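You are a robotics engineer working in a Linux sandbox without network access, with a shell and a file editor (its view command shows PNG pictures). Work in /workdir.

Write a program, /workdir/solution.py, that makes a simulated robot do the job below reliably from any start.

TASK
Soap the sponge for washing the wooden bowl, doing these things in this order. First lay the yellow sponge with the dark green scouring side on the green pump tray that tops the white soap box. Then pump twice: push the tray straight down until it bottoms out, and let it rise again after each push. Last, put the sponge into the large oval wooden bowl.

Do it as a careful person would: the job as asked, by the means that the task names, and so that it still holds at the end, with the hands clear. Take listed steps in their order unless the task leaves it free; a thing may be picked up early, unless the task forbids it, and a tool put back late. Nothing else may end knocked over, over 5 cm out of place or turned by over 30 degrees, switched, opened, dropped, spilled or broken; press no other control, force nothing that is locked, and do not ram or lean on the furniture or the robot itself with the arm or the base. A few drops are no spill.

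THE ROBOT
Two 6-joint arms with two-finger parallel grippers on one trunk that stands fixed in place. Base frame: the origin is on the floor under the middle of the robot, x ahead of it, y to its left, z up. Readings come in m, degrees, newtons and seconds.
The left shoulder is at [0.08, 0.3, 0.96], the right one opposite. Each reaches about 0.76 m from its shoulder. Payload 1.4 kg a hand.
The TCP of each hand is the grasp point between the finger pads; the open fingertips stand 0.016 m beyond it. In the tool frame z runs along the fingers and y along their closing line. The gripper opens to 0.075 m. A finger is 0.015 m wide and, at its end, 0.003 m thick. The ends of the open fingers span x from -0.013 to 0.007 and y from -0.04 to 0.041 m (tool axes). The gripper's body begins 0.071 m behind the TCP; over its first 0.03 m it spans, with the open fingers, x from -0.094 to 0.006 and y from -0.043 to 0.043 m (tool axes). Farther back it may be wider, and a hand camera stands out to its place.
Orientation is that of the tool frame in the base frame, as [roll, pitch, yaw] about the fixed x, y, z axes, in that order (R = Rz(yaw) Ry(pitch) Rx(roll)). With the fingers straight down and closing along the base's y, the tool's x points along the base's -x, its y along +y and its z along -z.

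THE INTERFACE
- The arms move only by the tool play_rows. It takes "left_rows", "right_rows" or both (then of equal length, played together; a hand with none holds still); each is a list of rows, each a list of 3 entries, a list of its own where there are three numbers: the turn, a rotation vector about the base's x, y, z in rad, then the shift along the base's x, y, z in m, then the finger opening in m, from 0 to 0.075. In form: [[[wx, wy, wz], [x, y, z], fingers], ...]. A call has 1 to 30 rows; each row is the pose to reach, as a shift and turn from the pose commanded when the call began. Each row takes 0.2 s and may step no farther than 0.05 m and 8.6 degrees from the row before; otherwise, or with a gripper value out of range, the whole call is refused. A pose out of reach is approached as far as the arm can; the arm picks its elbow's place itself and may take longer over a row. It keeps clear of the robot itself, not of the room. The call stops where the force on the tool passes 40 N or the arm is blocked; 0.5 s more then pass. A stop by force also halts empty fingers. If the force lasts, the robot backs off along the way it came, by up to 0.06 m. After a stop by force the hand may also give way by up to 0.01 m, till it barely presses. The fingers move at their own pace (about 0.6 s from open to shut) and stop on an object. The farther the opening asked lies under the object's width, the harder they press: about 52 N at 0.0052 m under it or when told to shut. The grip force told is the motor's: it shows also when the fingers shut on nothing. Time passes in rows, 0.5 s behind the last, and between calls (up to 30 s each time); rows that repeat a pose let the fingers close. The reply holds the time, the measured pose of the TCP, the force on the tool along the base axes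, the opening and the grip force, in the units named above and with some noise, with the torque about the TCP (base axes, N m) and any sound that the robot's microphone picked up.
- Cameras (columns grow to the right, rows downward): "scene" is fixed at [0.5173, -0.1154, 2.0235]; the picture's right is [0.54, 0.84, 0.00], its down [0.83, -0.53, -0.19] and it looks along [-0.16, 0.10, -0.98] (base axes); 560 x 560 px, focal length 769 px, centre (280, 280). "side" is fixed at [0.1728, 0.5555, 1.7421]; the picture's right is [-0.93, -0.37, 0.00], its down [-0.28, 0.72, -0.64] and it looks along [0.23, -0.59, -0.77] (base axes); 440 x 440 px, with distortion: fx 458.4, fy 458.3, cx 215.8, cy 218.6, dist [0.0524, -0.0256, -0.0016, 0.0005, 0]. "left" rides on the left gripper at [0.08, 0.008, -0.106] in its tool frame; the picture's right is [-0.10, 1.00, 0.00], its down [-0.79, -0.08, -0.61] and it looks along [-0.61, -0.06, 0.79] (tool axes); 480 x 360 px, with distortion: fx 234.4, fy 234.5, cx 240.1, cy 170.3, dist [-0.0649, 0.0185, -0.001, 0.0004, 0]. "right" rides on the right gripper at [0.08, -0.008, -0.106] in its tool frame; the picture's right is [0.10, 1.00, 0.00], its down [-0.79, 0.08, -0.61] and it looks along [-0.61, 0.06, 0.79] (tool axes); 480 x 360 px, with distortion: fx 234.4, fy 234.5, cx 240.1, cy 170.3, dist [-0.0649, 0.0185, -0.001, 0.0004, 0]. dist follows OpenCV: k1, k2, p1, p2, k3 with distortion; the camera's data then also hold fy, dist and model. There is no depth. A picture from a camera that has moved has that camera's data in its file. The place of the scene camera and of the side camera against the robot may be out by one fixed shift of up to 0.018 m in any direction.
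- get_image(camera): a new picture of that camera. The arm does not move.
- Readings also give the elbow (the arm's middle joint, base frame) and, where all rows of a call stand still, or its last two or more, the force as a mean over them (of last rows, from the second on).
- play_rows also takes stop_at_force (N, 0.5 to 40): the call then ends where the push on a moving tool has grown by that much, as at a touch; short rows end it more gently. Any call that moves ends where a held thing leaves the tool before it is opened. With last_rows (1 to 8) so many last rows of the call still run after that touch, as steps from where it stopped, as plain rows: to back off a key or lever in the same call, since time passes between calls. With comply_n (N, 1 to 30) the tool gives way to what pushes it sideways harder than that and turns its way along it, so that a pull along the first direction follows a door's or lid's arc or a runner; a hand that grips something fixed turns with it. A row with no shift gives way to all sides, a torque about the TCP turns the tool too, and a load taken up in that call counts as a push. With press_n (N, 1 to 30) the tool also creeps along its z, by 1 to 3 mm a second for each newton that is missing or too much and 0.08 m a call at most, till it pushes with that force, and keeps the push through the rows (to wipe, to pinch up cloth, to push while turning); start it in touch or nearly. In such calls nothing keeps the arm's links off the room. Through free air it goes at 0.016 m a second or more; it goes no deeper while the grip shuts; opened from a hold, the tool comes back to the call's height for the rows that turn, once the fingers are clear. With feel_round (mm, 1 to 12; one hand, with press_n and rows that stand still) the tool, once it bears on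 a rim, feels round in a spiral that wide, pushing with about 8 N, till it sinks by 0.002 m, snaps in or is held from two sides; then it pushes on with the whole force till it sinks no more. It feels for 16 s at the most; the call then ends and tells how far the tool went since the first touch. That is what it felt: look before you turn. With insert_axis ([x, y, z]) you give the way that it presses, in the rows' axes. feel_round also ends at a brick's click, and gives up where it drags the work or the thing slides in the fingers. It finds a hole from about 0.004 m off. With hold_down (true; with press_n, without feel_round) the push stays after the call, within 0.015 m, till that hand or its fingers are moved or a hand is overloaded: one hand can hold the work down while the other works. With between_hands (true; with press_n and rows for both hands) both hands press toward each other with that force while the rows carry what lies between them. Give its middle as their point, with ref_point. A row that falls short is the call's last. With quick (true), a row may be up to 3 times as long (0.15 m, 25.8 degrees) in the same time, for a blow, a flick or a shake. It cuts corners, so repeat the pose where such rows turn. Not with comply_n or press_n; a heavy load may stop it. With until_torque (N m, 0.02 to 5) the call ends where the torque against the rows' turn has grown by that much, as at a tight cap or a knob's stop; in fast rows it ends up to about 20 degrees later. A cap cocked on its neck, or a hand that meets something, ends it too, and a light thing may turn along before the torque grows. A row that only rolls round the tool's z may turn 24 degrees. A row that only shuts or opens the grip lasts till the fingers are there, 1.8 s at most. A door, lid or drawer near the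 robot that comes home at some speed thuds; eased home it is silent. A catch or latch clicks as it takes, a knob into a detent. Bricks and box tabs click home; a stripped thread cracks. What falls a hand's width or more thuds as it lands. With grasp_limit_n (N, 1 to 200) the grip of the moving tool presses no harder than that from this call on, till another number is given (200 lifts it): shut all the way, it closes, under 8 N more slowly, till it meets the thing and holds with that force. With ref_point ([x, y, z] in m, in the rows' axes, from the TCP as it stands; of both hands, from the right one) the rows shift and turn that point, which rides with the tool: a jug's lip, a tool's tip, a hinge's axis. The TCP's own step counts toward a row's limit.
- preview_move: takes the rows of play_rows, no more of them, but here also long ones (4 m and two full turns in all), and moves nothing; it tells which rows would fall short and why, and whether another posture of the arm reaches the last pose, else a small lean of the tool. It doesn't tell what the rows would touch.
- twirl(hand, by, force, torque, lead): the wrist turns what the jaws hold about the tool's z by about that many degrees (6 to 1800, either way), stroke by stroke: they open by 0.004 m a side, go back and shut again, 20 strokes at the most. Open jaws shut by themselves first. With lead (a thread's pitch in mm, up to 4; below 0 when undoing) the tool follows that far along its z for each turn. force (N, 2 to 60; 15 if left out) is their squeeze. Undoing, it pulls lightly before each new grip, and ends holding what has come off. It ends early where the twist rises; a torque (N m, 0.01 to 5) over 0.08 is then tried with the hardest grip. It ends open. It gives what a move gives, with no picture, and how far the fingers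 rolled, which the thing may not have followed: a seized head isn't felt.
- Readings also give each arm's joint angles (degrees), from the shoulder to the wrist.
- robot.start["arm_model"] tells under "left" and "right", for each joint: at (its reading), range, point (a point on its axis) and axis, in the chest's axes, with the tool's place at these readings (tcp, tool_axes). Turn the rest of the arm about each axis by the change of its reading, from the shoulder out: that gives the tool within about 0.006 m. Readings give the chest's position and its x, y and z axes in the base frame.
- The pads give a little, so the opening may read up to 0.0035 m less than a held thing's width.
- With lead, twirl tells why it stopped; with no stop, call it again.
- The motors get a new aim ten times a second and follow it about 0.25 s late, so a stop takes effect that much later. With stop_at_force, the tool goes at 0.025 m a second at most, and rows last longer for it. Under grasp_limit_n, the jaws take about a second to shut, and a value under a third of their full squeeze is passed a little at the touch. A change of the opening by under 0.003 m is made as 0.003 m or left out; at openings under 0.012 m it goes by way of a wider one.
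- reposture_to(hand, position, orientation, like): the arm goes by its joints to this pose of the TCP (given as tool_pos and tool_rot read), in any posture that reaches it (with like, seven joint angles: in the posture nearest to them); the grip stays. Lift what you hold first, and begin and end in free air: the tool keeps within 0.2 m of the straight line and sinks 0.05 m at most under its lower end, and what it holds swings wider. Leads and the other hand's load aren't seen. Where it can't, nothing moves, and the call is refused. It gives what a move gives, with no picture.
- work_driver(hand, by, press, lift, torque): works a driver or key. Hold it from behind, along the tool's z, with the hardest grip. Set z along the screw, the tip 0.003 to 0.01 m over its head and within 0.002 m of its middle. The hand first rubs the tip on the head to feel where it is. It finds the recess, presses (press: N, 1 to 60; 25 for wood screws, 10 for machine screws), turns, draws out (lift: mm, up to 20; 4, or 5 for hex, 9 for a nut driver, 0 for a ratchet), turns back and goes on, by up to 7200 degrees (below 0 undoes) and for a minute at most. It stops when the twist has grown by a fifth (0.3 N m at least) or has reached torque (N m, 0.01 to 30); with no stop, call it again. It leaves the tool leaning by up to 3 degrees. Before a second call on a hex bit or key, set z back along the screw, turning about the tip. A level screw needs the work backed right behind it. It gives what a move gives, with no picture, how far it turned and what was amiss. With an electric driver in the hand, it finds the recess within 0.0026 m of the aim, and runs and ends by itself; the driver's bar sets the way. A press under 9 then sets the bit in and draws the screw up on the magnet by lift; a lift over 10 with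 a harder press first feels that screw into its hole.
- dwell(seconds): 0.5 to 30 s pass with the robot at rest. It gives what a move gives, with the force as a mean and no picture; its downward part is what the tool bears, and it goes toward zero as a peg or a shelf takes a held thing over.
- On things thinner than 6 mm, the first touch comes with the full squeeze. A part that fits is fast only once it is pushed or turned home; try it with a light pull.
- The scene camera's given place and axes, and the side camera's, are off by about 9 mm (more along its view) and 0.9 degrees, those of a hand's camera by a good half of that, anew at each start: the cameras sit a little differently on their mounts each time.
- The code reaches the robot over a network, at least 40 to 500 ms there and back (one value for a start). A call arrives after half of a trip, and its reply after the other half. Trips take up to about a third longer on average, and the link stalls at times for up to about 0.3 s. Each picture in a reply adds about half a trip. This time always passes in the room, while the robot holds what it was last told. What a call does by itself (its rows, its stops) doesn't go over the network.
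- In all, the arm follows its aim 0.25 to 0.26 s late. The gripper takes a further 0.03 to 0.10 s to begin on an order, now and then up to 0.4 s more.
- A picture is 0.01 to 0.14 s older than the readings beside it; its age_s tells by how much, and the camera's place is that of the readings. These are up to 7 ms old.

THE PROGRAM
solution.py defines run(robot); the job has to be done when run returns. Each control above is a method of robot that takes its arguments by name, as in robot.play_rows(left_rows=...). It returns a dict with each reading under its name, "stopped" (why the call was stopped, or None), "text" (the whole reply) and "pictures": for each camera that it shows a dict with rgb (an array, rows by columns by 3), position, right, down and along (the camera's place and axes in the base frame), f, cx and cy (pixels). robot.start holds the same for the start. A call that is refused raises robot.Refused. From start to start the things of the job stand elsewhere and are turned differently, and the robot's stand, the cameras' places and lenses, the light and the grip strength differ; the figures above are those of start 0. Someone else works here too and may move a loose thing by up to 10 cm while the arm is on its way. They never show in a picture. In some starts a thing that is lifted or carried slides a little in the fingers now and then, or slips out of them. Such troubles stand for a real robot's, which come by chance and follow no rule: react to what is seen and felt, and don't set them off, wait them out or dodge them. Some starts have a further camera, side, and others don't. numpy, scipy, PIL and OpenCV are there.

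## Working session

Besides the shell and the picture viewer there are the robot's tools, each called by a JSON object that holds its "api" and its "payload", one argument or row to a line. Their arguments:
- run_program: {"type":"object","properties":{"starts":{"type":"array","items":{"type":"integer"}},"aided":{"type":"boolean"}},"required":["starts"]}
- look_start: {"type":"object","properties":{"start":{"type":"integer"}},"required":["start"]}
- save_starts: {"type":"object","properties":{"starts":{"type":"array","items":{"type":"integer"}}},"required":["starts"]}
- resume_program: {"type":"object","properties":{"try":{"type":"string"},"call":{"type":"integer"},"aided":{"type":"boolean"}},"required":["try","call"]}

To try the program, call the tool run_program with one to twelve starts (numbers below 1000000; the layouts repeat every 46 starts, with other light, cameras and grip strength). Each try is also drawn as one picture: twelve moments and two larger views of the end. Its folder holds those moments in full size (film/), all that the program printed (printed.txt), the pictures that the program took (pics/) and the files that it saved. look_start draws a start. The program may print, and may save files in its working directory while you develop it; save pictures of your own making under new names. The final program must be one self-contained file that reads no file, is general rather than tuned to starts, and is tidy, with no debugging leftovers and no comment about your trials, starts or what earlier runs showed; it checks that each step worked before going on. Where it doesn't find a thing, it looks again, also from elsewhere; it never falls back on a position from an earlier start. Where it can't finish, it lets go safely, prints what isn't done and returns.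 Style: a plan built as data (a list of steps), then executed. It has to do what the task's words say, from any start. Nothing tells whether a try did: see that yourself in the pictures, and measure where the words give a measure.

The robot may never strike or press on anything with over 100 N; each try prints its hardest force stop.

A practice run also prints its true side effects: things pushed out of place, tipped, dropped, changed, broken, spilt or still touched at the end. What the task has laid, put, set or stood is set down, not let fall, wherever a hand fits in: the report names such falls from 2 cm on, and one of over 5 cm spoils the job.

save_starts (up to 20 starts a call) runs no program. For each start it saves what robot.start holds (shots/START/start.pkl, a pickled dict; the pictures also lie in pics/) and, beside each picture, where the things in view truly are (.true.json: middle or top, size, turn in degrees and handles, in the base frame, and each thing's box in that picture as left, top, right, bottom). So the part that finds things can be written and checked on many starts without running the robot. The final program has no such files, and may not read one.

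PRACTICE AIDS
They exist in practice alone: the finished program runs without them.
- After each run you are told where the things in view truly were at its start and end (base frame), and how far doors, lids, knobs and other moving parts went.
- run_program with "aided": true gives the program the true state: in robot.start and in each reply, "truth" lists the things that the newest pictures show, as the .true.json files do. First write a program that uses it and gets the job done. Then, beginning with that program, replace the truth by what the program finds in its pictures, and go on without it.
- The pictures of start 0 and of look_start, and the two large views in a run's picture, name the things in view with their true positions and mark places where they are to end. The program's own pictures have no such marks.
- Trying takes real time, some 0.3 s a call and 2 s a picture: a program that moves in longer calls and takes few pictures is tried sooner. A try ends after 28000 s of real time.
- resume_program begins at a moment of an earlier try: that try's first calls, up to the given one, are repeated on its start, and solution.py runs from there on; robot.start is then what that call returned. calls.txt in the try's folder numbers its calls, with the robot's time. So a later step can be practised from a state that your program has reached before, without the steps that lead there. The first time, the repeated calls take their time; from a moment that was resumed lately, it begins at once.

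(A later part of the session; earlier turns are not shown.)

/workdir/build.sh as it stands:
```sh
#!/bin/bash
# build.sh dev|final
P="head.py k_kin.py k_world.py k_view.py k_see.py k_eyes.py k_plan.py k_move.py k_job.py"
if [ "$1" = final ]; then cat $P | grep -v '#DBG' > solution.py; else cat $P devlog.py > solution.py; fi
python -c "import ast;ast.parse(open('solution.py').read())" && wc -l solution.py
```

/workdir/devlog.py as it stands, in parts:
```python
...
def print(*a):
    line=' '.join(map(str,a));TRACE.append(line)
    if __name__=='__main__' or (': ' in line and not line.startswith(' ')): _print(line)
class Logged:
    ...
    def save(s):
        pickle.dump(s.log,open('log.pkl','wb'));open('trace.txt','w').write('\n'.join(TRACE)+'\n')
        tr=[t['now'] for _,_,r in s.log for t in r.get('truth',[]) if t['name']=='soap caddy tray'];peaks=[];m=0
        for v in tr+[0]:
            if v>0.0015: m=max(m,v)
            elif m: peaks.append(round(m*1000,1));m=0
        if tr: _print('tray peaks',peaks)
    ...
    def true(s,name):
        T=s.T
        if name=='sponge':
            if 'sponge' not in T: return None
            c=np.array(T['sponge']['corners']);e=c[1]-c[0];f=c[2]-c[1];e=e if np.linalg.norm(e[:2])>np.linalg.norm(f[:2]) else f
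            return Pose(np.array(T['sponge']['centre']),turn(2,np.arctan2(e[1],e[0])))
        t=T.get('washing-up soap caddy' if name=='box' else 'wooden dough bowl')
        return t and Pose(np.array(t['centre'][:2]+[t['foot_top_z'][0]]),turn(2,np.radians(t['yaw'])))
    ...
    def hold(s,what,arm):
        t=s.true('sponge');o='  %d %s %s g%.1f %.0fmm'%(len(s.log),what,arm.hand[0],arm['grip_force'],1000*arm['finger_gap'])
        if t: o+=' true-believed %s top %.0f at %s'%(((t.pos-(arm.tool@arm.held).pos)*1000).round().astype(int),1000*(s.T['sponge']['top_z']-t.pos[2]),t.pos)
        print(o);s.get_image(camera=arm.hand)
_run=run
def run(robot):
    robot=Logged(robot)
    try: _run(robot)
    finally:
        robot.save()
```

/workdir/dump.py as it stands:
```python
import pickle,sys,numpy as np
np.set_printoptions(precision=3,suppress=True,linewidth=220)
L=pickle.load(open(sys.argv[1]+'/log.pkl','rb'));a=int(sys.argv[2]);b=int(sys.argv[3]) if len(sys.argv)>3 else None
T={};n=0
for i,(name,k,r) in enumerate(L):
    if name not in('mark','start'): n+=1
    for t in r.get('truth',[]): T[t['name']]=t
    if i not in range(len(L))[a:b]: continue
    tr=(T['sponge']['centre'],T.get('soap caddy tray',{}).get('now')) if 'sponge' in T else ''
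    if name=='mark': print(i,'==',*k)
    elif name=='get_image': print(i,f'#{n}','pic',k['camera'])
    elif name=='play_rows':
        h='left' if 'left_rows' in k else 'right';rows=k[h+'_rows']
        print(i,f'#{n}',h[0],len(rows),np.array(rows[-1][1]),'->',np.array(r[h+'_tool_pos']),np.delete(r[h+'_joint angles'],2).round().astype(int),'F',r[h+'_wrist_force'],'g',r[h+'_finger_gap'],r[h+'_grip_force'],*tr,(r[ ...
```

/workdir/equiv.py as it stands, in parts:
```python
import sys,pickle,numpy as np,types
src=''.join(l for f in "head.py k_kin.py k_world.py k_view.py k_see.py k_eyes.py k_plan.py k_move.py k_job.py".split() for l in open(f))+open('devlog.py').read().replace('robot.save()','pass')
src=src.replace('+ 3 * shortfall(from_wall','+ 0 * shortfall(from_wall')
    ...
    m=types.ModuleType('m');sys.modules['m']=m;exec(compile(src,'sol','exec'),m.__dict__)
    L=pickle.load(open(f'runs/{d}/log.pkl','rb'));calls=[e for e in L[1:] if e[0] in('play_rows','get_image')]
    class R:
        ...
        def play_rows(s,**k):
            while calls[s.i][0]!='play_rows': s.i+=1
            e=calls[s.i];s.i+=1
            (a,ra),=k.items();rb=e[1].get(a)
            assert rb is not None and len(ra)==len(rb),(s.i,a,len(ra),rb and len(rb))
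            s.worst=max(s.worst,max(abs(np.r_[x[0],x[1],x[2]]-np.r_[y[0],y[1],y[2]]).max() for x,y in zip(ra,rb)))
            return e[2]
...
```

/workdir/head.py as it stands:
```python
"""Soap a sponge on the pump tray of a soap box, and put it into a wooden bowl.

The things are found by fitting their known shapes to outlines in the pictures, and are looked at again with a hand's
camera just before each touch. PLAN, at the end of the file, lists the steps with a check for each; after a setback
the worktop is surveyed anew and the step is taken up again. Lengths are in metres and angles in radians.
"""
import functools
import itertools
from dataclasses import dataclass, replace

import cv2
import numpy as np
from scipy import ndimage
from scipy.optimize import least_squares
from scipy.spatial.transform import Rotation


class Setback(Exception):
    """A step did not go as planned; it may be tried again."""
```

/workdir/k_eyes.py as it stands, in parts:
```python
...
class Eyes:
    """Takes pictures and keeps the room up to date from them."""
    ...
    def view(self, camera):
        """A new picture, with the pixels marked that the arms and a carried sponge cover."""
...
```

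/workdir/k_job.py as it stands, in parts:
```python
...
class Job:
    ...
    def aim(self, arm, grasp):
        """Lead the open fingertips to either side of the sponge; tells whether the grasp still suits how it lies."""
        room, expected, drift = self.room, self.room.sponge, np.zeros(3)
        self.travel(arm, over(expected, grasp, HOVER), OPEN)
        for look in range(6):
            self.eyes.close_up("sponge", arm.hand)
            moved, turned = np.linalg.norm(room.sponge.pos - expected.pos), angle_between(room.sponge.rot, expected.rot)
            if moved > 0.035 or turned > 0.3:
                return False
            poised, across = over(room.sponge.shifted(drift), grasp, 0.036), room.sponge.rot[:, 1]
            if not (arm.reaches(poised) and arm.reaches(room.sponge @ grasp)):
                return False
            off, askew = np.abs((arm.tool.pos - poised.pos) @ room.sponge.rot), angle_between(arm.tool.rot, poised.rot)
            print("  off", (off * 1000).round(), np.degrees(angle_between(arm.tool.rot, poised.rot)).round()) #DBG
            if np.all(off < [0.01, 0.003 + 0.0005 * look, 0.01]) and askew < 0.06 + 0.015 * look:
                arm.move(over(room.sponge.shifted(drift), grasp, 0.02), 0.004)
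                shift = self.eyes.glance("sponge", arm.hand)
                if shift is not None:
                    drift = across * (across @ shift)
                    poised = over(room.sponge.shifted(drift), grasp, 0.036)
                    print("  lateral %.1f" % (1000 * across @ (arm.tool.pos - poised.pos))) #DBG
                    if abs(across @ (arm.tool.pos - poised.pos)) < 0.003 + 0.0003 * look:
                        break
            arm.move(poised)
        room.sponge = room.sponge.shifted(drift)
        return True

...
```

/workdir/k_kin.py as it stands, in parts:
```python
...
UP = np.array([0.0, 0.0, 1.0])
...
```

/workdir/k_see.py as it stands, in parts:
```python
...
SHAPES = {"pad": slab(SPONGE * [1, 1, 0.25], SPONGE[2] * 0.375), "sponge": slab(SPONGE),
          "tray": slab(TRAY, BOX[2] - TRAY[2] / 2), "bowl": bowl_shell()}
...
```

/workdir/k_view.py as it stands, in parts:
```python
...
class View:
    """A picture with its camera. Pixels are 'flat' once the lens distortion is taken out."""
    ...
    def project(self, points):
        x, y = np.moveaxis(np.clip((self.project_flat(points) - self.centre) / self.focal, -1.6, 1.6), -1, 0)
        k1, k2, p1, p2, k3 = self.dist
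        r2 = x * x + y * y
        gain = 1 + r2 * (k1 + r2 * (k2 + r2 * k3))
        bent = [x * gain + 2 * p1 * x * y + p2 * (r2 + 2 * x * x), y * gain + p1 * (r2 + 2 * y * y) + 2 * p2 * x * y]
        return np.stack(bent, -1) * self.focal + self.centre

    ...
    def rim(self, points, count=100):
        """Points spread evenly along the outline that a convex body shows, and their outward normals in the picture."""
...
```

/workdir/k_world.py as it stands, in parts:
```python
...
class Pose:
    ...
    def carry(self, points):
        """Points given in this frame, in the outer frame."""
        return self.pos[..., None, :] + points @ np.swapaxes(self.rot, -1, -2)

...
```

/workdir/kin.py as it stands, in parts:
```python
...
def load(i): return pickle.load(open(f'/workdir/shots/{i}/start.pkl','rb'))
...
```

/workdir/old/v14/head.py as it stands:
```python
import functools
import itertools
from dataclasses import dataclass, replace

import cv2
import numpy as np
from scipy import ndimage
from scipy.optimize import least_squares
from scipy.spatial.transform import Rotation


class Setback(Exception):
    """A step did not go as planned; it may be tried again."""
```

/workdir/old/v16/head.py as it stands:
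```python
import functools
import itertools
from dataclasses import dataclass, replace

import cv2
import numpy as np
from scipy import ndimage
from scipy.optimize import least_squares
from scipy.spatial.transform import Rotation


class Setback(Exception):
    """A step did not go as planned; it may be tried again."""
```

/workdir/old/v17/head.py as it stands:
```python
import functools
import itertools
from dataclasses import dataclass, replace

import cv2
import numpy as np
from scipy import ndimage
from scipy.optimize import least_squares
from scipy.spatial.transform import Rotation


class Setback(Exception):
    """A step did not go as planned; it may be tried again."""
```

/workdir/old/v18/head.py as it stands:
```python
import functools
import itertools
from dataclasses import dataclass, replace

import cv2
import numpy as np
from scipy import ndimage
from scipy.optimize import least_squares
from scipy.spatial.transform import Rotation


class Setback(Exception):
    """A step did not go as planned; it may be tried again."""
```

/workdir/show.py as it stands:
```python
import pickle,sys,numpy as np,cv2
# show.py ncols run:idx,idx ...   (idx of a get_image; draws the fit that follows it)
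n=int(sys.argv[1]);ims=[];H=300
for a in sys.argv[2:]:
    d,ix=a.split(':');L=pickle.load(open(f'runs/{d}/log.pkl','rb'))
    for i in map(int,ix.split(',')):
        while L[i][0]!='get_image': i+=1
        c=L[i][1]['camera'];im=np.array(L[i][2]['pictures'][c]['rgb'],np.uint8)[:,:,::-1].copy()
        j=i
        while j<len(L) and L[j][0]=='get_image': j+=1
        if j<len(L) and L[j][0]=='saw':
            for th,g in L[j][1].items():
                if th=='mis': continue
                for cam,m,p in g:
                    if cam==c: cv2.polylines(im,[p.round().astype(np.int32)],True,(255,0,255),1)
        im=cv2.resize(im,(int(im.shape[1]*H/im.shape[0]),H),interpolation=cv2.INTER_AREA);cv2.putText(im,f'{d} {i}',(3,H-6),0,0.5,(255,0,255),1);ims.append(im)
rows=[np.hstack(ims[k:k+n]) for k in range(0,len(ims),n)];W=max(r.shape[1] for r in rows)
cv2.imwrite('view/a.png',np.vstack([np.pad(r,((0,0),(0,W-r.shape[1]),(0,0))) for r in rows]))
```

```bash
cd /workdir; export OMP_NUM_THREADS=1; sed -n '1,/pump the first/p' runs/028_start81/trace.txt | cut -c1-170 | grep -v -E '^  (off|lateral)|before' | head -48; python show.py 4 028_start81:29,45,51,63,79,83,133,137
```

```text
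== 1 #0 find the sponge, the soap box and the bowl
  13 saw box 0.83/0.72/0.70/0.66 d[ 3  2 -1] 1° bowl 0.84/0.62/0.59/0.59 d[7 4 1] 1° sponge 0.91/0.90/0.85/0.81 d[3 2 1] 0°
== 15 #12 lay the sponge on the tray
fetch right 6.0 40.0 -0.013 relay left 13.0
  18 saw sponge 0.79 d[7 7 1] 2° mis z9 [ 0 -5  1]
  24 saw sponge 0.85 d[6 7 1] 3° mis z9 [ 0 -5  1]
  28 glance sponge 0.91 [2 2 1]
  34 gripped r g0.4 32mm true-believed [-5 -6  9] top 32 at [ 0.432 -0.066  0.943]
lay the sponge on the tray: the sponge slipped out of the hand
  42 saw box 0.70/0.84/0.72/0.48 d[ 4  4 -1] 1° bowl 0.83/0.61/0.60/0.58 d[6 7 1] 1° sponge 0.77/0.82/0.82/0.52 d[ 4  4 -2] 1°
fetch left inf 61.0 0.026 relay left inf
sweep 3.90373588921578 right [-0.013 -0.119 -0.   ] 10.00000000000005
  46 saw sponge 0.65 d[-2 10 -1] 3° mis z15 [ 0 -3  1]
  55 saw sponge 0.60 d[ 7  6 -2] 4° mis z8 [ 1 -2  0]
fetch left inf 61.0 0.026 relay left inf
sweep 3.0035431118821814 right [ 0.065 -0.101 -0.   ] 10.00000000000005
  59 saw sponge 0.80 d[ 8  8 -1] 4° mis z12 [ 1 -4  0]
  67 saw sponge 0.77 d[ 8 11 -1] 4° mis z10 [ 3 -5  0]
fetch left inf 61.0 0.026 relay left inf
sweep 2.1215787396104826 right [-0.057 -0.019 -0.   ] 10.000000000000012
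  71 saw sponge 0.70 d[ 4  0 -2] 4° mis z9 [-1 -2  0]
  83 saw NONE 0.10 0.10
lay the sponge on the tray: the sponge is not to be seen where it was
  92 saw box 0.84/0.68/0.66/0.65 d[ 5  3 -2] 1° bowl 0.84/0.66/0.61/0.61 d[7 5 1] 1° sponge 0.83/0.79/0.74/0.66 d[5 4 2] 0°
fetch right 4.7 40.0 0.0 relay right 11.7
  96 saw sponge 0.77 d[-4 10  2] 2° mis z10 [-1 -1  1]
  100 saw sponge 0.90 d[-5 10  2] 3° mis z8 [-1 -1  0]
  103 glance sponge 0.97 [-1  1  0]
  110 gripped r g9.4 33mm true-believed [  4 -10  -6] top 19 at [ 0.447 -0.284  0.93 ]
  112 lifted r g9.1 33mm true-believed [  4 -10  -6] top 19 at [ 0.447 -0.284  0.956]
seat 13 0.0 4.0
  115 vantage r g8.9 33mm true-believed [ -1  -1 -11] top 21 at [ 0.502 -0.117  1.079]
  116 saw box 0.68 d[ 7  8 -1] 2° mis z17 [-1 -5  1]
seat 13 0.0 3.9
  120 glance box 0.67 [4 1 1]
seat 13 0.0 3.9
  125 vantage r g9.5 33mm true-believed [-2  1 -5] top 20 at [ 0.52  -0.116  1.087]
  126 saw box 0.83 d[ 9  8 -1] 2° mis z17 [-1 -5  0]
seat 13 0.0 3.9
  131 release r g9.2 33mm true-believed [-2 -5 -4] top 19 at [ 0.551 -0.03   0.977]
  133 glance sponge 0.00 [4 4 0]
  137 saw sponge 0.26 d[ 7 -2 -1] 3° mis z15 [ 5 -5  1]
== 139 #116 pump the first time
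```

View /workdir/view/a.png

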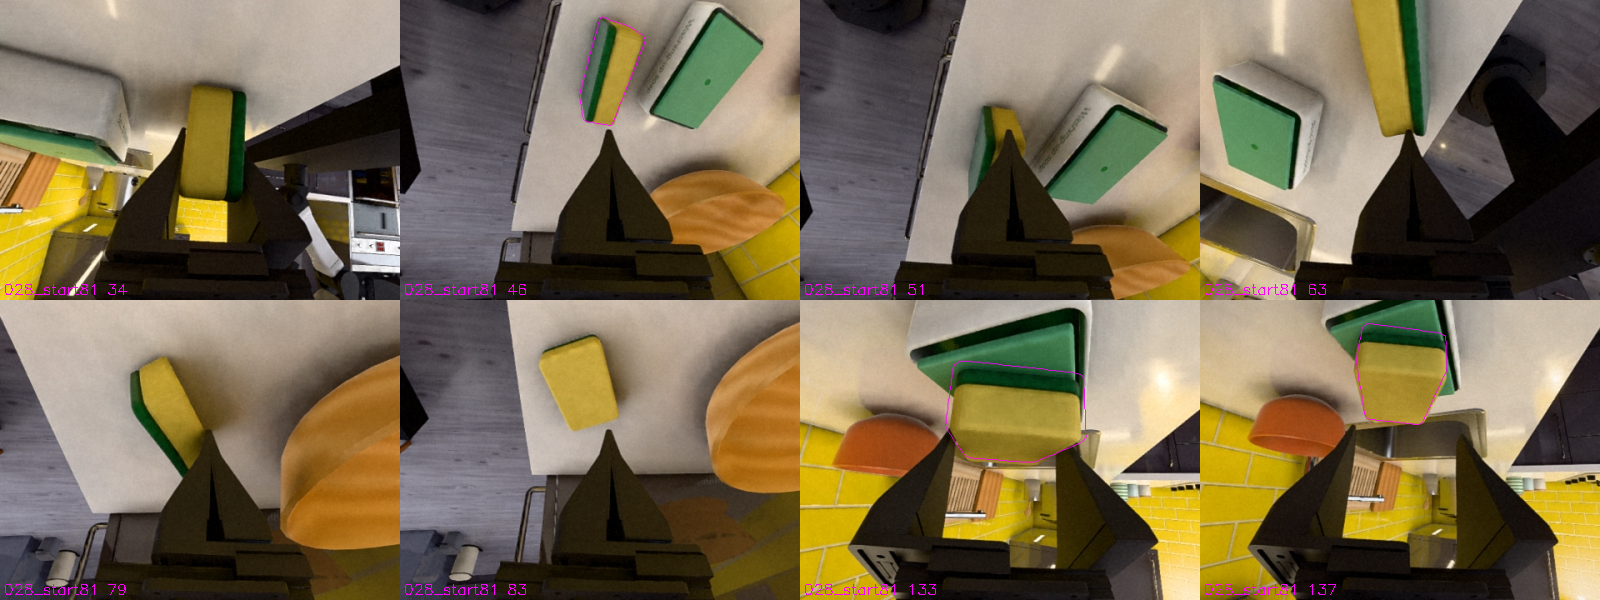

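```bash
cd /workdir; export OMP_NUM_THREADS=1; cat > drift.py <<'E'
import glob,pickle,sys,numpy as np
from scipy.spatial.transform import Rotation as R
o=[]
for d in sorted(sum([glob.glob(f'runs/{p}') for p in sys.argv[1:]],[])):
    L=pickle.load(open(d+'/log.pkl','rb'));tr=open(d+'/trace.txt').read().split('\n')
    for k,l in enumerate(tr[:-1]):
        if ' release ' in l and ' glance sponge ' in tr[k+1]:
            i=int(l.split()[0])+1;h={'l':'left','r':'right'}[l.split()[2]]
            P=[j for j in range(i-1,i+8) if L[j][0]=='play_rows'];a=L[P[0]][2]
            j=next(j for j in P[1:] if L[j][1][h+'_rows'][-1][1][2]>0.02)
            y=R.from_euler('xyz',a[h+'_tool_rot'],degrees=True).as_matrix()[:,1]
            b=L[j][2];dp=np.subtract(b[h+'_tool_pos'],a[h+'_tool_pos']);y=y*[1,1,0]
            o.append('%s:%.1f/%.0f'%(d[14:],1000*dp@y,1000*dp[2]))
print(' '.join(o))
E
python drift.py '027_*' '028_*'
cat > solution.py <<'E'
import numpy as np
from scipy.spatial.transform import Rotation as R
np.set_printoptions(precision=1,suppress=True)
H='left'
def eased(count):
    t = np.arange(1, count + 1) / count
    return t - np.sin(2 * np.pi * t) / (2 * np.pi) * 0.8
def run(robot):
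    S={'r':robot.start}
    def pos(): return np.array(S['r'][H+'_tool_pos'])
    def rot(): return R.from_euler('xyz',S['r'][H+'_tool_rot'],degrees=True)
    def sp():
        t=next(t for t in S['r']['truth'] if t['name']=='sponge');return np.array(t['centre']),t['top_z']
    R0=rot();p0=pos();s0=sp()[0]
    def line(goal,step,gap=0.075):
        d=goal-pos();w=(R0*rot().inv()).as_rotvec()
        S['r']=robot.play_rows(**{H+'_rows':[[list(w*k),list(d*k),gap] for k in eased(int(np.linalg.norm(d)/step)+1)]})
    def move(goal,n=4):
        for _ in range(n):
            line(goal,0.005)
            if abs((goal-pos())@y)<0.0008 and np.linalg.norm(goal-pos())<0.003: break
    z=R0.as_matrix()[:,2];y=R0.as_matrix()[:,1];y=y*[1,1,0];y/=np.linalg.norm(y);f=z*[1,1,0];f/=np.linalg.norm(f);up=np.array([0,0,1.])
    unit=lambda v:v/np.linalg.norm(v);out=unit(up-0.6*(z@f)*f);F=np.array([f,y,up]).T*1000
    def rel(): return (sp()[0]-s0)@F
    for push in (0,0.002,0.004,-0.006,-0.008,0.006,0.003,-0.010,0.005):
        base=p0+(sp()[0]-s0)*[1,1,0]
        move(base+push*y+0.008*out);a=rel();p=pos()
        line(p+0.03*out,0.005)
        hooked=sp()[0][2]>s0[2]+0.002
        print(push,'lat %.1f -> %.1f'%((p-base)@y*1000,(pos()-base)@y*1000),a,rel(),'HOOKED' if hooked else '')
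        if hooked:
            move(base-0.002*y,2);print('   down',rel(),(pos()-base)@F)
            line(pos()+0.035*out,0.005);print('   up',rel())
        if abs(rel()[2])>4: print('lost');return
        base=p0+(sp()[0]-s0)*[1,1,0]-0.002*y
        move(base+0.032*out);move(base,2)
E
```

```text
57:2.1/19 57:3.4/15 60:5.4/30 64:2.0/13 64:0.7/13 67:-4.0/38 68:-1.6/31 69:-1.5/18 70:0.3/24 70:1.5/28 71:1.9/13 72:-0.8/15 72:2.2/27 73:0.3/24 73:3.0/16 74:-0.2/28 74:1.1/17 75:-0.9/30 75:-3.1/30 75:4.8/6 76:-0.6/16 77:0.6/20 77:0.7/17 78:-1.2/25 78:1.3/17 79:2.4/12 80:1.3/16 80:2.4/24 81:2.3/33 82:1.2/16 82:1.6/29 83:2.6/26 84:-4.8/20 84:0.3/21 84:1.2/17 85:1.1/21 85:2.1/27 86:1.5/19 86:1.9/15 87:-1.7/15 87:3.1/14
```

{"api": "resume_program", "payload": {
  "try": "028_start83",
  "call": 35,
  "aided": true
}}

```text
start 83: the program ran to its end; ended at 154 s after 73 calls; force stops 0; side effects: none; picture: runs/031_start83/film.png
truly, at the start (base frame, m): sponge middle [0.363, 0.15, 0.926]; washing-up soap caddy middle [0.525, 0.213, 0.93], turned -156.0 degrees; soap caddy tray middle [0.525, 0.213, 0.954], slid to -0.0 (shut 0.0, open 0.008); wooden dough bowl middle [0.701, -0.078, 0.962], turned -126.0 degrees; fridge door middle [0.369, -0.567, 1.456], turned to 0.0 degrees (shut 0.0, open 105.0)
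truly, at the end (base frame, m): sponge middle [0.529, 0.214, 0.973]; washing-up soap caddy middle [0.525, 0.213, 0.93], turned -156.0 degrees; soap caddy tray middle [0.525, 0.213, 0.954], slid to -0.0 (shut 0.0, open 0.008); wooden dough bowl middle [0.701, -0.078, 0.962], turned -126.0 degrees; terracotta bowl middle [0.744, 0.26, 0.953], turned -90.0 degrees; linen top drawer middle [0.553, 0.044, 0.755], slid to 0.0 (shut 0.0, open 0.43); splashback socket switch middle [0.927, 0.108, 1.142], turned to -7.0 degrees (shut -7.0, open 7.0); kitchen tap lever middle [0.877, 0.429, 1.162], turned to -0.0 degrees (shut 0.0, open 48.0); second splashback socket switch middle [0.927, 0.078, 1.142], turned to 7.0 degrees (shut -7.0, open 7.0)
truly, parts that move: soap caddy tray slides from 0 (shut) to 8 (open) mm: -0 at the start, -0 to -0 on the way, -0 at the end; fridge door turns from 0 (shut) to 105 (open) degrees: 0 at the start, 0 to 0 on the way, 0 at the end; linen top drawer slides from 0 (shut) to 430 (open) mm: 0 at the start, 0 to 0 on the way, 0 at the end; kitchen tap lever turns from 0 (shut) to 48 (open) degrees: -0 at the start, -0 to -0 on the way, -0 at the end; splashback socket switch turns from -7 (shut) to 7 (open) degrees: -7 at the start, -7 to -7 on the way, -7 at the end; second splashback socket switch turns from -7 (shut) to 7 (open) degrees: 7 at the start, 7 to 7 on the way, 7 at the end
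0 lat -0.1 -> 0.1 [0. 0. 0.] [0. 0. 0.] 
0.002 lat 2.1 -> 3.1 [0. 0. 0.] [-8.4 -0.9  9. ] HOOKED
   down [-1.9 -5.9  0. ] [-0.4 -2.9  1.3]
   up [-3.7 -3.3  0. ]
0.004 lat 4.4 -> 8.4 [-3.7 -3.3  0. ] [-12.8   0.1  11. ] HOOKED
   down [ -6.2 -10.    0. ] [-0.2 -4.   0.7]
   up [-8.  -7.3  0. ]
-0.006 lat -5.1 -> -4.8 [-6.7 -7.1  0. ] [-6.7 -7.1  0. ] 
-0.008 lat -8.1 -> -8.8 [-7.2 -7.9  0. ] [-7.2 -7.9  0. ] 
0.006 lat 6.2 -> 7.5 [-7.7 -5.1  0. ] [-7.1 -4.3  0. ] 
0.003 lat 2.9 -> 6.3 [-7.1 -4.3  0. ] [-8.7 -3.1  0. ] 
-0.01 lat -9.6 -> -11.1 [-9.1 -5.3  0. ] [-9.7 -6.   0. ] 
0.005 lat 4.5 -> 6.3 [-9.9 -4.6  0. ] [-10.7  -4.    0. ]
```

```bash
cd /workdir; export OMP_NUM_THREADS=1; ./build.sh dev; mkdir -p old/v19 data; cp head.py k_*.py devlog.py solution.py old/v19/; cat > harvest.py <<'E'
# replays logged runs with the build that made them and keeps every close look at the sponge
import sys,pickle,numpy as np,types,inspect
for d in sys.argv[1:]:
    src=open(f'runs/{d}/solution.py').read().replace('robot.save()','pass')
    m=types.ModuleType('m');sys.modules['m']=m;exec(compile(src,'sol','exec'),m.__dict__)
    L=pickle.load(open(f'runs/{d}/log.pkl','rb'));calls=[(i,e) for i,e in enumerate(L) if e[0] in('play_rows','get_image')]
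    class R:
        Refused=type('Refused',(Exception,),{});start=L[0][2];i=0
        def nxt(s,**k):
            s.idx,e=calls[s.i];s.i+=1;s.last=e[2];return e[2]
        play_rows=get_image=nxt
    r=R();out=[];view=m.Eyes.view
    def spy(self,camera):
        v=view(self,camera);st=[f.function for f in inspect.stack()[1:6]]
        fr=next((f for f in inspect.stack()[1:4] if f.function in('close_up','glance')),None)
        if fr and fr.frame.f_locals['thing']=='sponge':
            a=self.arms[camera];t=self.link.robot.true('sponge');P=lambda p:(p.pos,p.rot)
            out.append(dict(run=d,idx=r.idx,kind=fr.function,by=st[st.index(fr.function)+1],hand=camera,pic=r.last['pictures'][camera],cam=(v.pos,v.axes.T),vtool=P(v.tool),tool=P(a.tool),hidden=v.hidden,
              known=P(self.room.sponge),box=P(self.room.box),soaped=self.soaped,true=P(t),top=self.link.robot.T['sponge']['top_z'],gap=a['finger_gap']))
        return v
    m.Eyes.view=spy;m.print=lambda *a:None
    m.run(r);pickle.dump(out,open(f'data/{d}.pkl','wb'));print(d,r.i,len(calls),len(out),flush=True)
E
(timeout 570 python harvest.py $(cd runs; ls -d 027_*) > /tmp/a.txt 2>&1 & timeout 570 python harvest.py $(cd runs; ls -d 028_*) > /tmp/b.txt 2>&1; wait); cat /tmp/a.txt /tmp/b.txt | tr '\n' ';'
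```

```text
1735 solution.py
027_start57 137 137 17;027_start60 130 130 12;027_start64 167 167 22;027_start67 115 115 12;027_start68 99 99 12;027_start69 116 116 12;027_start70 126 126 17;027_start71 119 119 12;027_start72 136 136 18;027_start73 150 150 19;027_start74 132 132 17;027_start75 157 157 22;028_start76 109 109 12;028_start77 141 141 19;028_start78 129 129 17;028_start79 151 151 12;028_start80 184 184 26;028_start81 194 194 22;028_start82 150 150 17;028_start83 123 123 13;028_start84 169 169 22;028_start85 131 131 17;028_start86 139 139 19;028_start87 148 148 19;
```

```bash
cd /workdir; export OMP_NUM_THREADS=1; cat > dat.py <<'E'
import glob,pickle,numpy as np,cv2,builtins
src=''.join(l for f in "head.py k_kin.py k_world.py k_view.py k_see.py k_eyes.py k_plan.py k_move.py k_job.py".split() for l in open(f) if '#DBG' not in l)
exec(compile(src,'sol','exec'))
np.set_printoptions(precision=0,suppress=True,linewidth=200)
def items(pat='*'):
    for f in sorted(glob.glob(f'data/{pat}.pkl')):
        for e in pickle.load(open(f,'rb')): yield e
def view_of(e):
    v=View(e['pic'],Pose(*e['cam']),Pose(*e['vtool']));v.hidden=e['hidden'].copy();return v
def tile(ims,n,w=240):
    ims=[cv2.resize(i,(w,w*i.shape[0]//i.shape[1]),interpolation=cv2.INTER_AREA) for i in ims];ims+=[ims[0]*0]*(-len(ims)%n)
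    cv2.imwrite('view/a.png',np.vstack([np.hstack(ims[k:k+n]) for k in range(0,len(ims),n)]))
def draw(e,v,poses,text=''):
    im=np.array(e['pic']['rgb'],np.uint8)[:,:,::-1].copy()
    for p,c in zip(poses,[(255,0,255),(255,255,0),(0,0,255)]):
        if p is not None: cv2.polylines(im,[v.project(v.rim(p.carry(SHAPES['sponge']))[0]).round().astype(np.int32)],True,c,1,cv2.LINE_AA)
    im=im[:250,70:410];cv2.putText(im,'%s:%d %s'%(e['run'][9:],e['idx'],text),(3,244),0,0.7,(255,255,255),2);return im
E
python - <<'E'
from dat import *
E=[e for e in items() if e['by']=='leave' and not e['soaped'] and e['true'][0][2]>0.95]
tile([draw(e,view_of(e),[]) for e in E],7,220);print(len(E))
E
```

```text
25
```

View /workdir/view/a.png

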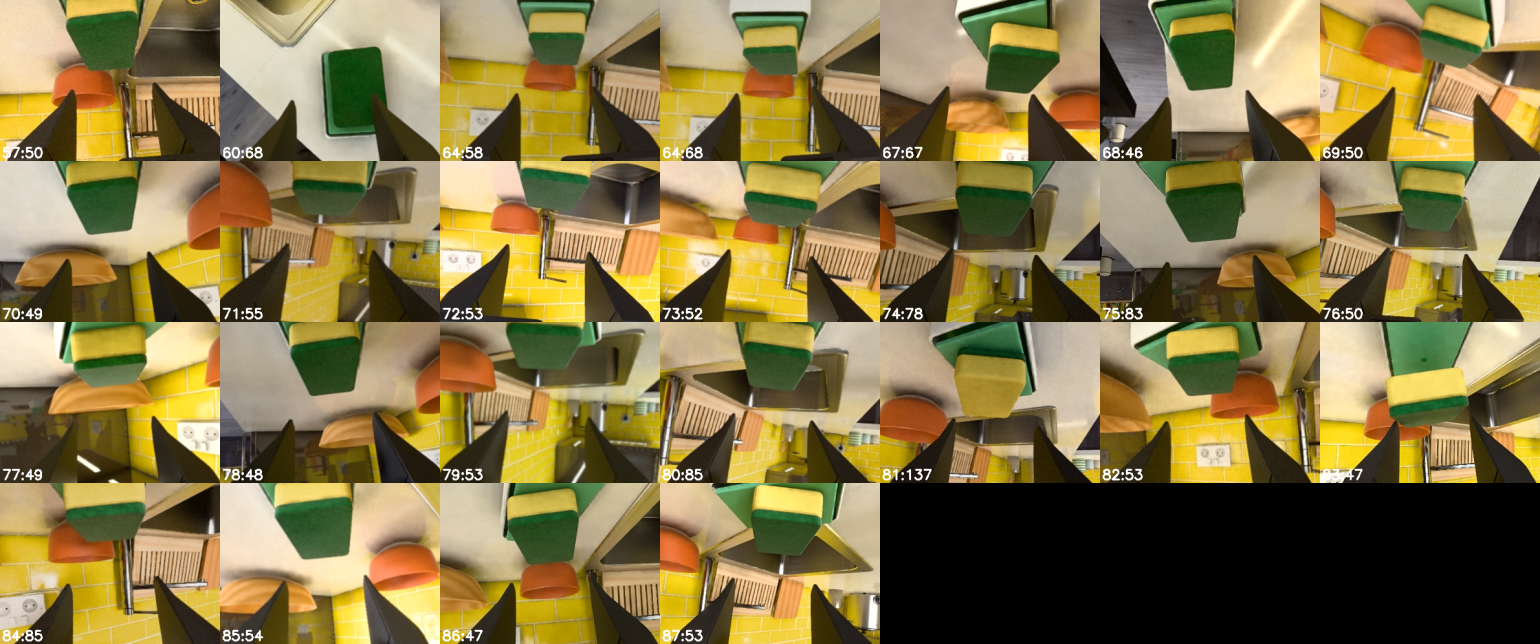

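```bash
cd /workdir; export OMP_NUM_THREADS=1; cat > callno.py <<'E'
import sys,pickle
d=sys.argv[1];L=pickle.load(open(f'runs/{d}/log.pkl','rb'))
for i in map(int,sys.argv[2:]):
    t=L[i][2]['time_s'];print(i,[l.strip() for l in open(f'runs/{d}/calls.txt') if ' %.1f s'%t in l])
E
python callno.py 028_start80 116; python callno.py 028_start77 55 56 57 58;  python dump.py runs/028_start77 54 68 | cut -c1-150
cat > pumptest.py <<'E'
import numpy as np
from scipy.spatial.transform import Rotation as R
np.set_printoptions(precision=0,suppress=True)
H='left'
def eased(count):
    t = np.arange(1, count + 1) / count
    return t - np.sin(2 * np.pi * t) / (2 * np.pi) * 0.8
def run(robot):
    S={'r':robot.start,'p':np.zeros(3),'w':R.identity()};UP=np.array([0,0,1.])
    def pos(): return np.array(S['r'][H+'_tool_pos'])
    def rot(): return R.from_euler('xyz',S['r'][H+'_tool_rot'],degrees=True)
    def th(n): return next(t for t in S['r']['truth'] if t['name']==n)
    def sp(): return np.array(th('sponge')['centre'])
    def order(d,w,step,rest=0):
        ks=list(eased(int(max(np.linalg.norm(d)/step,np.linalg.norm(w)/0.06))+1))+[1]*rest
        S['r']=robot.play_rows(**{H+'_rows':[[list(w*k),list(d*k),0.0] for k in ks]});S['p']=S['p']+d;S['w']=R.from_rotvec(w)*S['w']
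    def line(goal,step,rest=0): order(goal-pos(),(R0*rot().inv()).as_rotvec(),step,rest)
    def move(goal):
        for _ in range(4):
            line(goal,0.006)
            if np.linalg.norm(goal-pos())<0.003: break
    R0=rot();top=pos()-0.012*UP-sp()
    for gain,turn in ((1,1),(0,0),(0.4,0.4),(1,1),(0,0),(0.4,0.4)):
        s0=sp();b0=np.array(th('washing-up soap caddy')['centre']);t=s0+top;move(t+0.012*UP);order(0*UP,0*UP,1,2);idle=S['r'][H+'_wrist_force'][2];p0,w0=S['p'],S['w']
        line(t-0.032*UP,0.008,3)
        for n in range(10):
            depth,f=t[2]-pos()[2],S['r'][H+'_wrist_force'][2]-idle
            if depth+0.0012*f>0.035: break
            order(gain*(t-pos())*[1,1,0]-0.012*UP,turn*(R0*rot().inv()).as_rotvec(),0.006,3)
        o='gain %.1f n%d d%.0f f%.0f tray %.1f order %s %.0f tip %s sp %s'%(gain,n,depth*1000,f,th('soap caddy tray')['now']*1000,(S['p']-p0)*1000,np.degrees((S['w']*w0.inv()).magnitude()),(pos()-t)*1000,(sp()-s0)*1000)
        order(p0-S['p'],(w0*S['w'].inv()).as_rotvec(),0.012);o+=' | back %s sp %s'%((pos()-t)*1000,(sp()-s0)*1000)
        order(0.03*UP,0*UP,0.01);o+=' | up %s sp %s box %s'%((pos()-t)*1000,(sp()-s0)*1000,(th('washing-up soap caddy')['centre']-b0)*1000)
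        print(o)
        if abs(sp()[2]-s0[2])>0.003: return
E
cp pumptest.py solution.py
```

```text
116 ['93 159.7 s play_rows']
55 ['43 77.4 s play_rows']
56 ['44 78.3 s play_rows']
57 ['45 79.6 s play_rows']
58 ['46 82.2 s play_rows']
55 #52 l 5 [ 0.006 -0.009 -0.035] -> [0.641 0.145 1.015] [ 19  37  64  31  91 -71] F [6.0, -1.7, 2.5] g 0.0 40.5 [0.657, 0.132, 0.973] -0.0 
56 #53 l 1 [ 0.001 -0.003 -0.002] -> [0.64  0.142 1.013] [ 20  37  64  30  92 -70] F [4.7, -1.3, 1.7] g 0.0 40.3 [0.657, 0.132, 0.973] -0.0 
57 #54 l 3 [0. 0. 0.] -> [0.64  0.142 1.013] [ 20  37  64  30  92 -70] F [4.5, -0.7, 1.7] g 0.0 40.0 [0.657, 0.132, 0.973] -0.0 
58 #55 l 9 [ 0.002  0.001 -0.044] -> [0.646 0.141 0.983] [ 20  37  73  19  92 -70] F [3.8, -1.3, 3.1] g 0.0 40.3 [0.66, 0.13, 0.967] 0.0063 
59 #56 l 6 [-0.004  0.001 -0.012] -> [0.645 0.142 0.98 ] [ 20  37  73  19  92 -70] F [2.4, 0.0, 3.2] g 0.0 40.0 [0.66, 0.131, 0.966] 0.0076 
60 #57 l 6 [-0.003  0.001 -0.012] -> [0.644 0.142 0.979] [ 20  37  73  20  92 -70] F [0.5, 0.0, 3.3] g 0.0 40.2 [0.659, 0.131, 0.965] 0.008 
61 #58 l 6 [-0.002  0.    -0.012] -> [0.645 0.141 0.976] [ 20  37  73  19  92 -70] F [-4.8, 1.2, 3.1] g 0.0 40.3 [0.66, 0.13, 0.965] 0.008 
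62 #59 l 6 [-0.003  0.001 -0.012] -> [0.646 0.141 0.974] [ 20  38  73  19  92 -70] F [-1.6, 0.5, 6.0] g 0.0 39.5 [0.66, 0.13, 0.965] 0.008 
63 #60 l 6 [-0.004  0.001 -0.012] -> [0.647 0.141 0.972] [ 20  38  74  18  92 -70] F [-1.7, 0.7, 6.4] g 0.0 40.3 [0.66, 0.13, 0.965] 0.008 
64 #61 l 6 [-0.005  0.001 -0.012] -> [0.647 0.141 0.97 ] [ 20  38  74  18  92 -70] F [-3.8, 0.6, 8.0] g 0.0 40.2 [0.66, 0.13, 0.965] 0.008 
65 #62 l 4 [0.   0.   0.04] -> [0.638 0.143 0.979] [ 20  38  69  26  91 -70] F [-5.1, 0.7, -0.6] g 0.0 39.9 [0.656, 0.131, 0.966] 0.008 
66 #63 l 8 [-0.004  0.012  0.062] -> [0.618 0.157 0.997] [ 18  36  64  39  90 -70] F [7.6, -4.0, 1.7] g 0.0 40.0 [0.634, 0.143, 0.973] -0.0 
67 #64 l 10 [ 0.016 -0.002  0.043] -> [0.63  0.156 1.033] [ 18  35  62  36  90 -70] F [2.0, -1.7, -0.4] g 0.0 40.3 [0.634, 0.143, 0.973] -0.0 
```

```bash
cd /workdir && ls && wc -l head.py k_*.py && cat build.sh && cat pumptest.py
```

```text
an1.py
bowlfit.py
bowlrep.py
bowltab.py
bowlw.py
build.sh
callno.py
chroma.py
closetest.py
cols.py
dat.py
data
devlog.py
dottest.py
drift.py
dump.py
ed.py
equiv.py
fartest.py
glancetest.py
harvest.py
head.py
hooktest.py
k_aided.py
k_eyes.py
k_job.py
k_kin.py
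k_move.py
k_plan.py
k_see.py
k_view.py
k_world.py
kin.py
lay.py
lib0.py
mont.py
moves.py
old
padcol.py
pics
pics.py
plan2.py
plantest.py
pumptest.py
rect.py
replay.py
retreat.py
rimgap.py
runs
seeshow.py
seetest.py
shape.py
shots
show.py
solution.py
start0
stats.py
study.py
study2.py
study3.py
summ.py
survrep.py
survtest.py
t.py
tail.py
tile.py
tipfit.py
tipref.pkl
tips.py
tiptest.py
tt.py
vanttest.py
view
   19 head.py
   34 k_aided.py
  179 k_eyes.py
  380 k_job.py
   70 k_kin.py
  168 k_move.py
  240 k_plan.py
  273 k_see.py
  155 k_view.py
  186 k_world.py
 1704 total
#!/bin/bash
# build.sh dev|final
P="head.py k_kin.py k_world.py k_view.py k_see.py k_eyes.py k_plan.py k_move.py k_job.py"
if [ "$1" = final ]; then cat $P | grep -v '#DBG' > solution.py; else cat $P devlog.py > solution.py; fi
python -c "import ast;ast.parse(open('solution.py').read())" && wc -l solution.py
import numpy as np
from scipy.spatial.transform import Rotation as R
np.set_printoptions(precision=0,suppress=True)
H='left'
def eased(count):
    t = np.arange(1, count + 1) / count
    return t - np.sin(2 * np.pi * t) / (2 * np.pi) * 0.8
def run(robot):
    S={'r':robot.start,'p':np.zeros(3),'w':R.identity()};UP=np.array([0,0,1.])
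    def pos(): return np.array(S['r'][H+'_tool_pos'])
    def rot(): return R.from_euler('xyz',S['r'][H+'_tool_rot'],degrees=True)
    def th(n): return next(t for t in S['r']['truth'] if t['name']==n)
    def sp(): return np.array(th('sponge')['centre'])
    def order(d,w,step,rest=0):
        ks=list(eased(int(max(np.linalg.norm(d)/step,np.linalg.norm(w)/0.06))+1))+[1]*rest
        S['r']=robot.play_rows(**{H+'_rows':[[list(w*k),list(d*k),0.0] for k in ks]});S['p']=S['p']+d;S['w']=R.from_rotvec(w)*S['w']
    def line(goal,step,rest=0): order(goal-pos(),(R0*rot().inv()).as_rotvec(),step,rest)
    def move(goal):
        for _ in range(4):
            line(goal,0.006)
            if np.linalg.norm(goal-pos())<0.003: break
    R0=rot();top=pos()-0.012*UP-sp()
    for gain,turn in ((1,1),(0,0),(0.4,0.4),(1,1),(0,0),(0.4,0.4)):
        s0=sp();b0=np.array(th('washing-up soap caddy')['centre']);t=s0+top;move(t+0.012*UP);order(0*UP,0*UP,1,2);idle=S['r'][H+'_wrist_force'][2];p0,w0=S['p'],S['w']
        line(t-0.032*UP,0.008,3)
        for n in range(10):
            depth,f=t[2]-pos()[2],S['r'][H+'_wrist_force'][2]-idle
            if depth+0.0012*f>0.035: break
            order(gain*(t-pos())*[1,1,0]-0.012*UP,turn*(R0*rot().inv()).as_rotvec(),0.006,3)
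        o='gain %.1f n%d d%.0f f%.0f tray %.1f order %s %.0f tip %s sp %s'%(gain,n,depth*1000,f,th('soap caddy tray')['now']*1000,(S['p']-p0)*1000,np.degrees((S['w']*w0.inv()).magnitude()),(pos()-t)*1000,(sp()-s0)*1000)
        order(p0-S['p'],(w0*S['w'].inv()).as_rotvec(),0.012);o+=' | back %s sp %s'%((pos()-t)*1000,(sp()-s0)*1000)
        order(0.03*UP,0*UP,0.01);o+=' | up %s sp %s box %s'%((pos()-t)*1000,(sp()-s0)*1000,(th('washing-up soap caddy')['centre']-b0)*1000)
        print(o)
        if abs(sp()[2]-s0[2])>0.003: return
```

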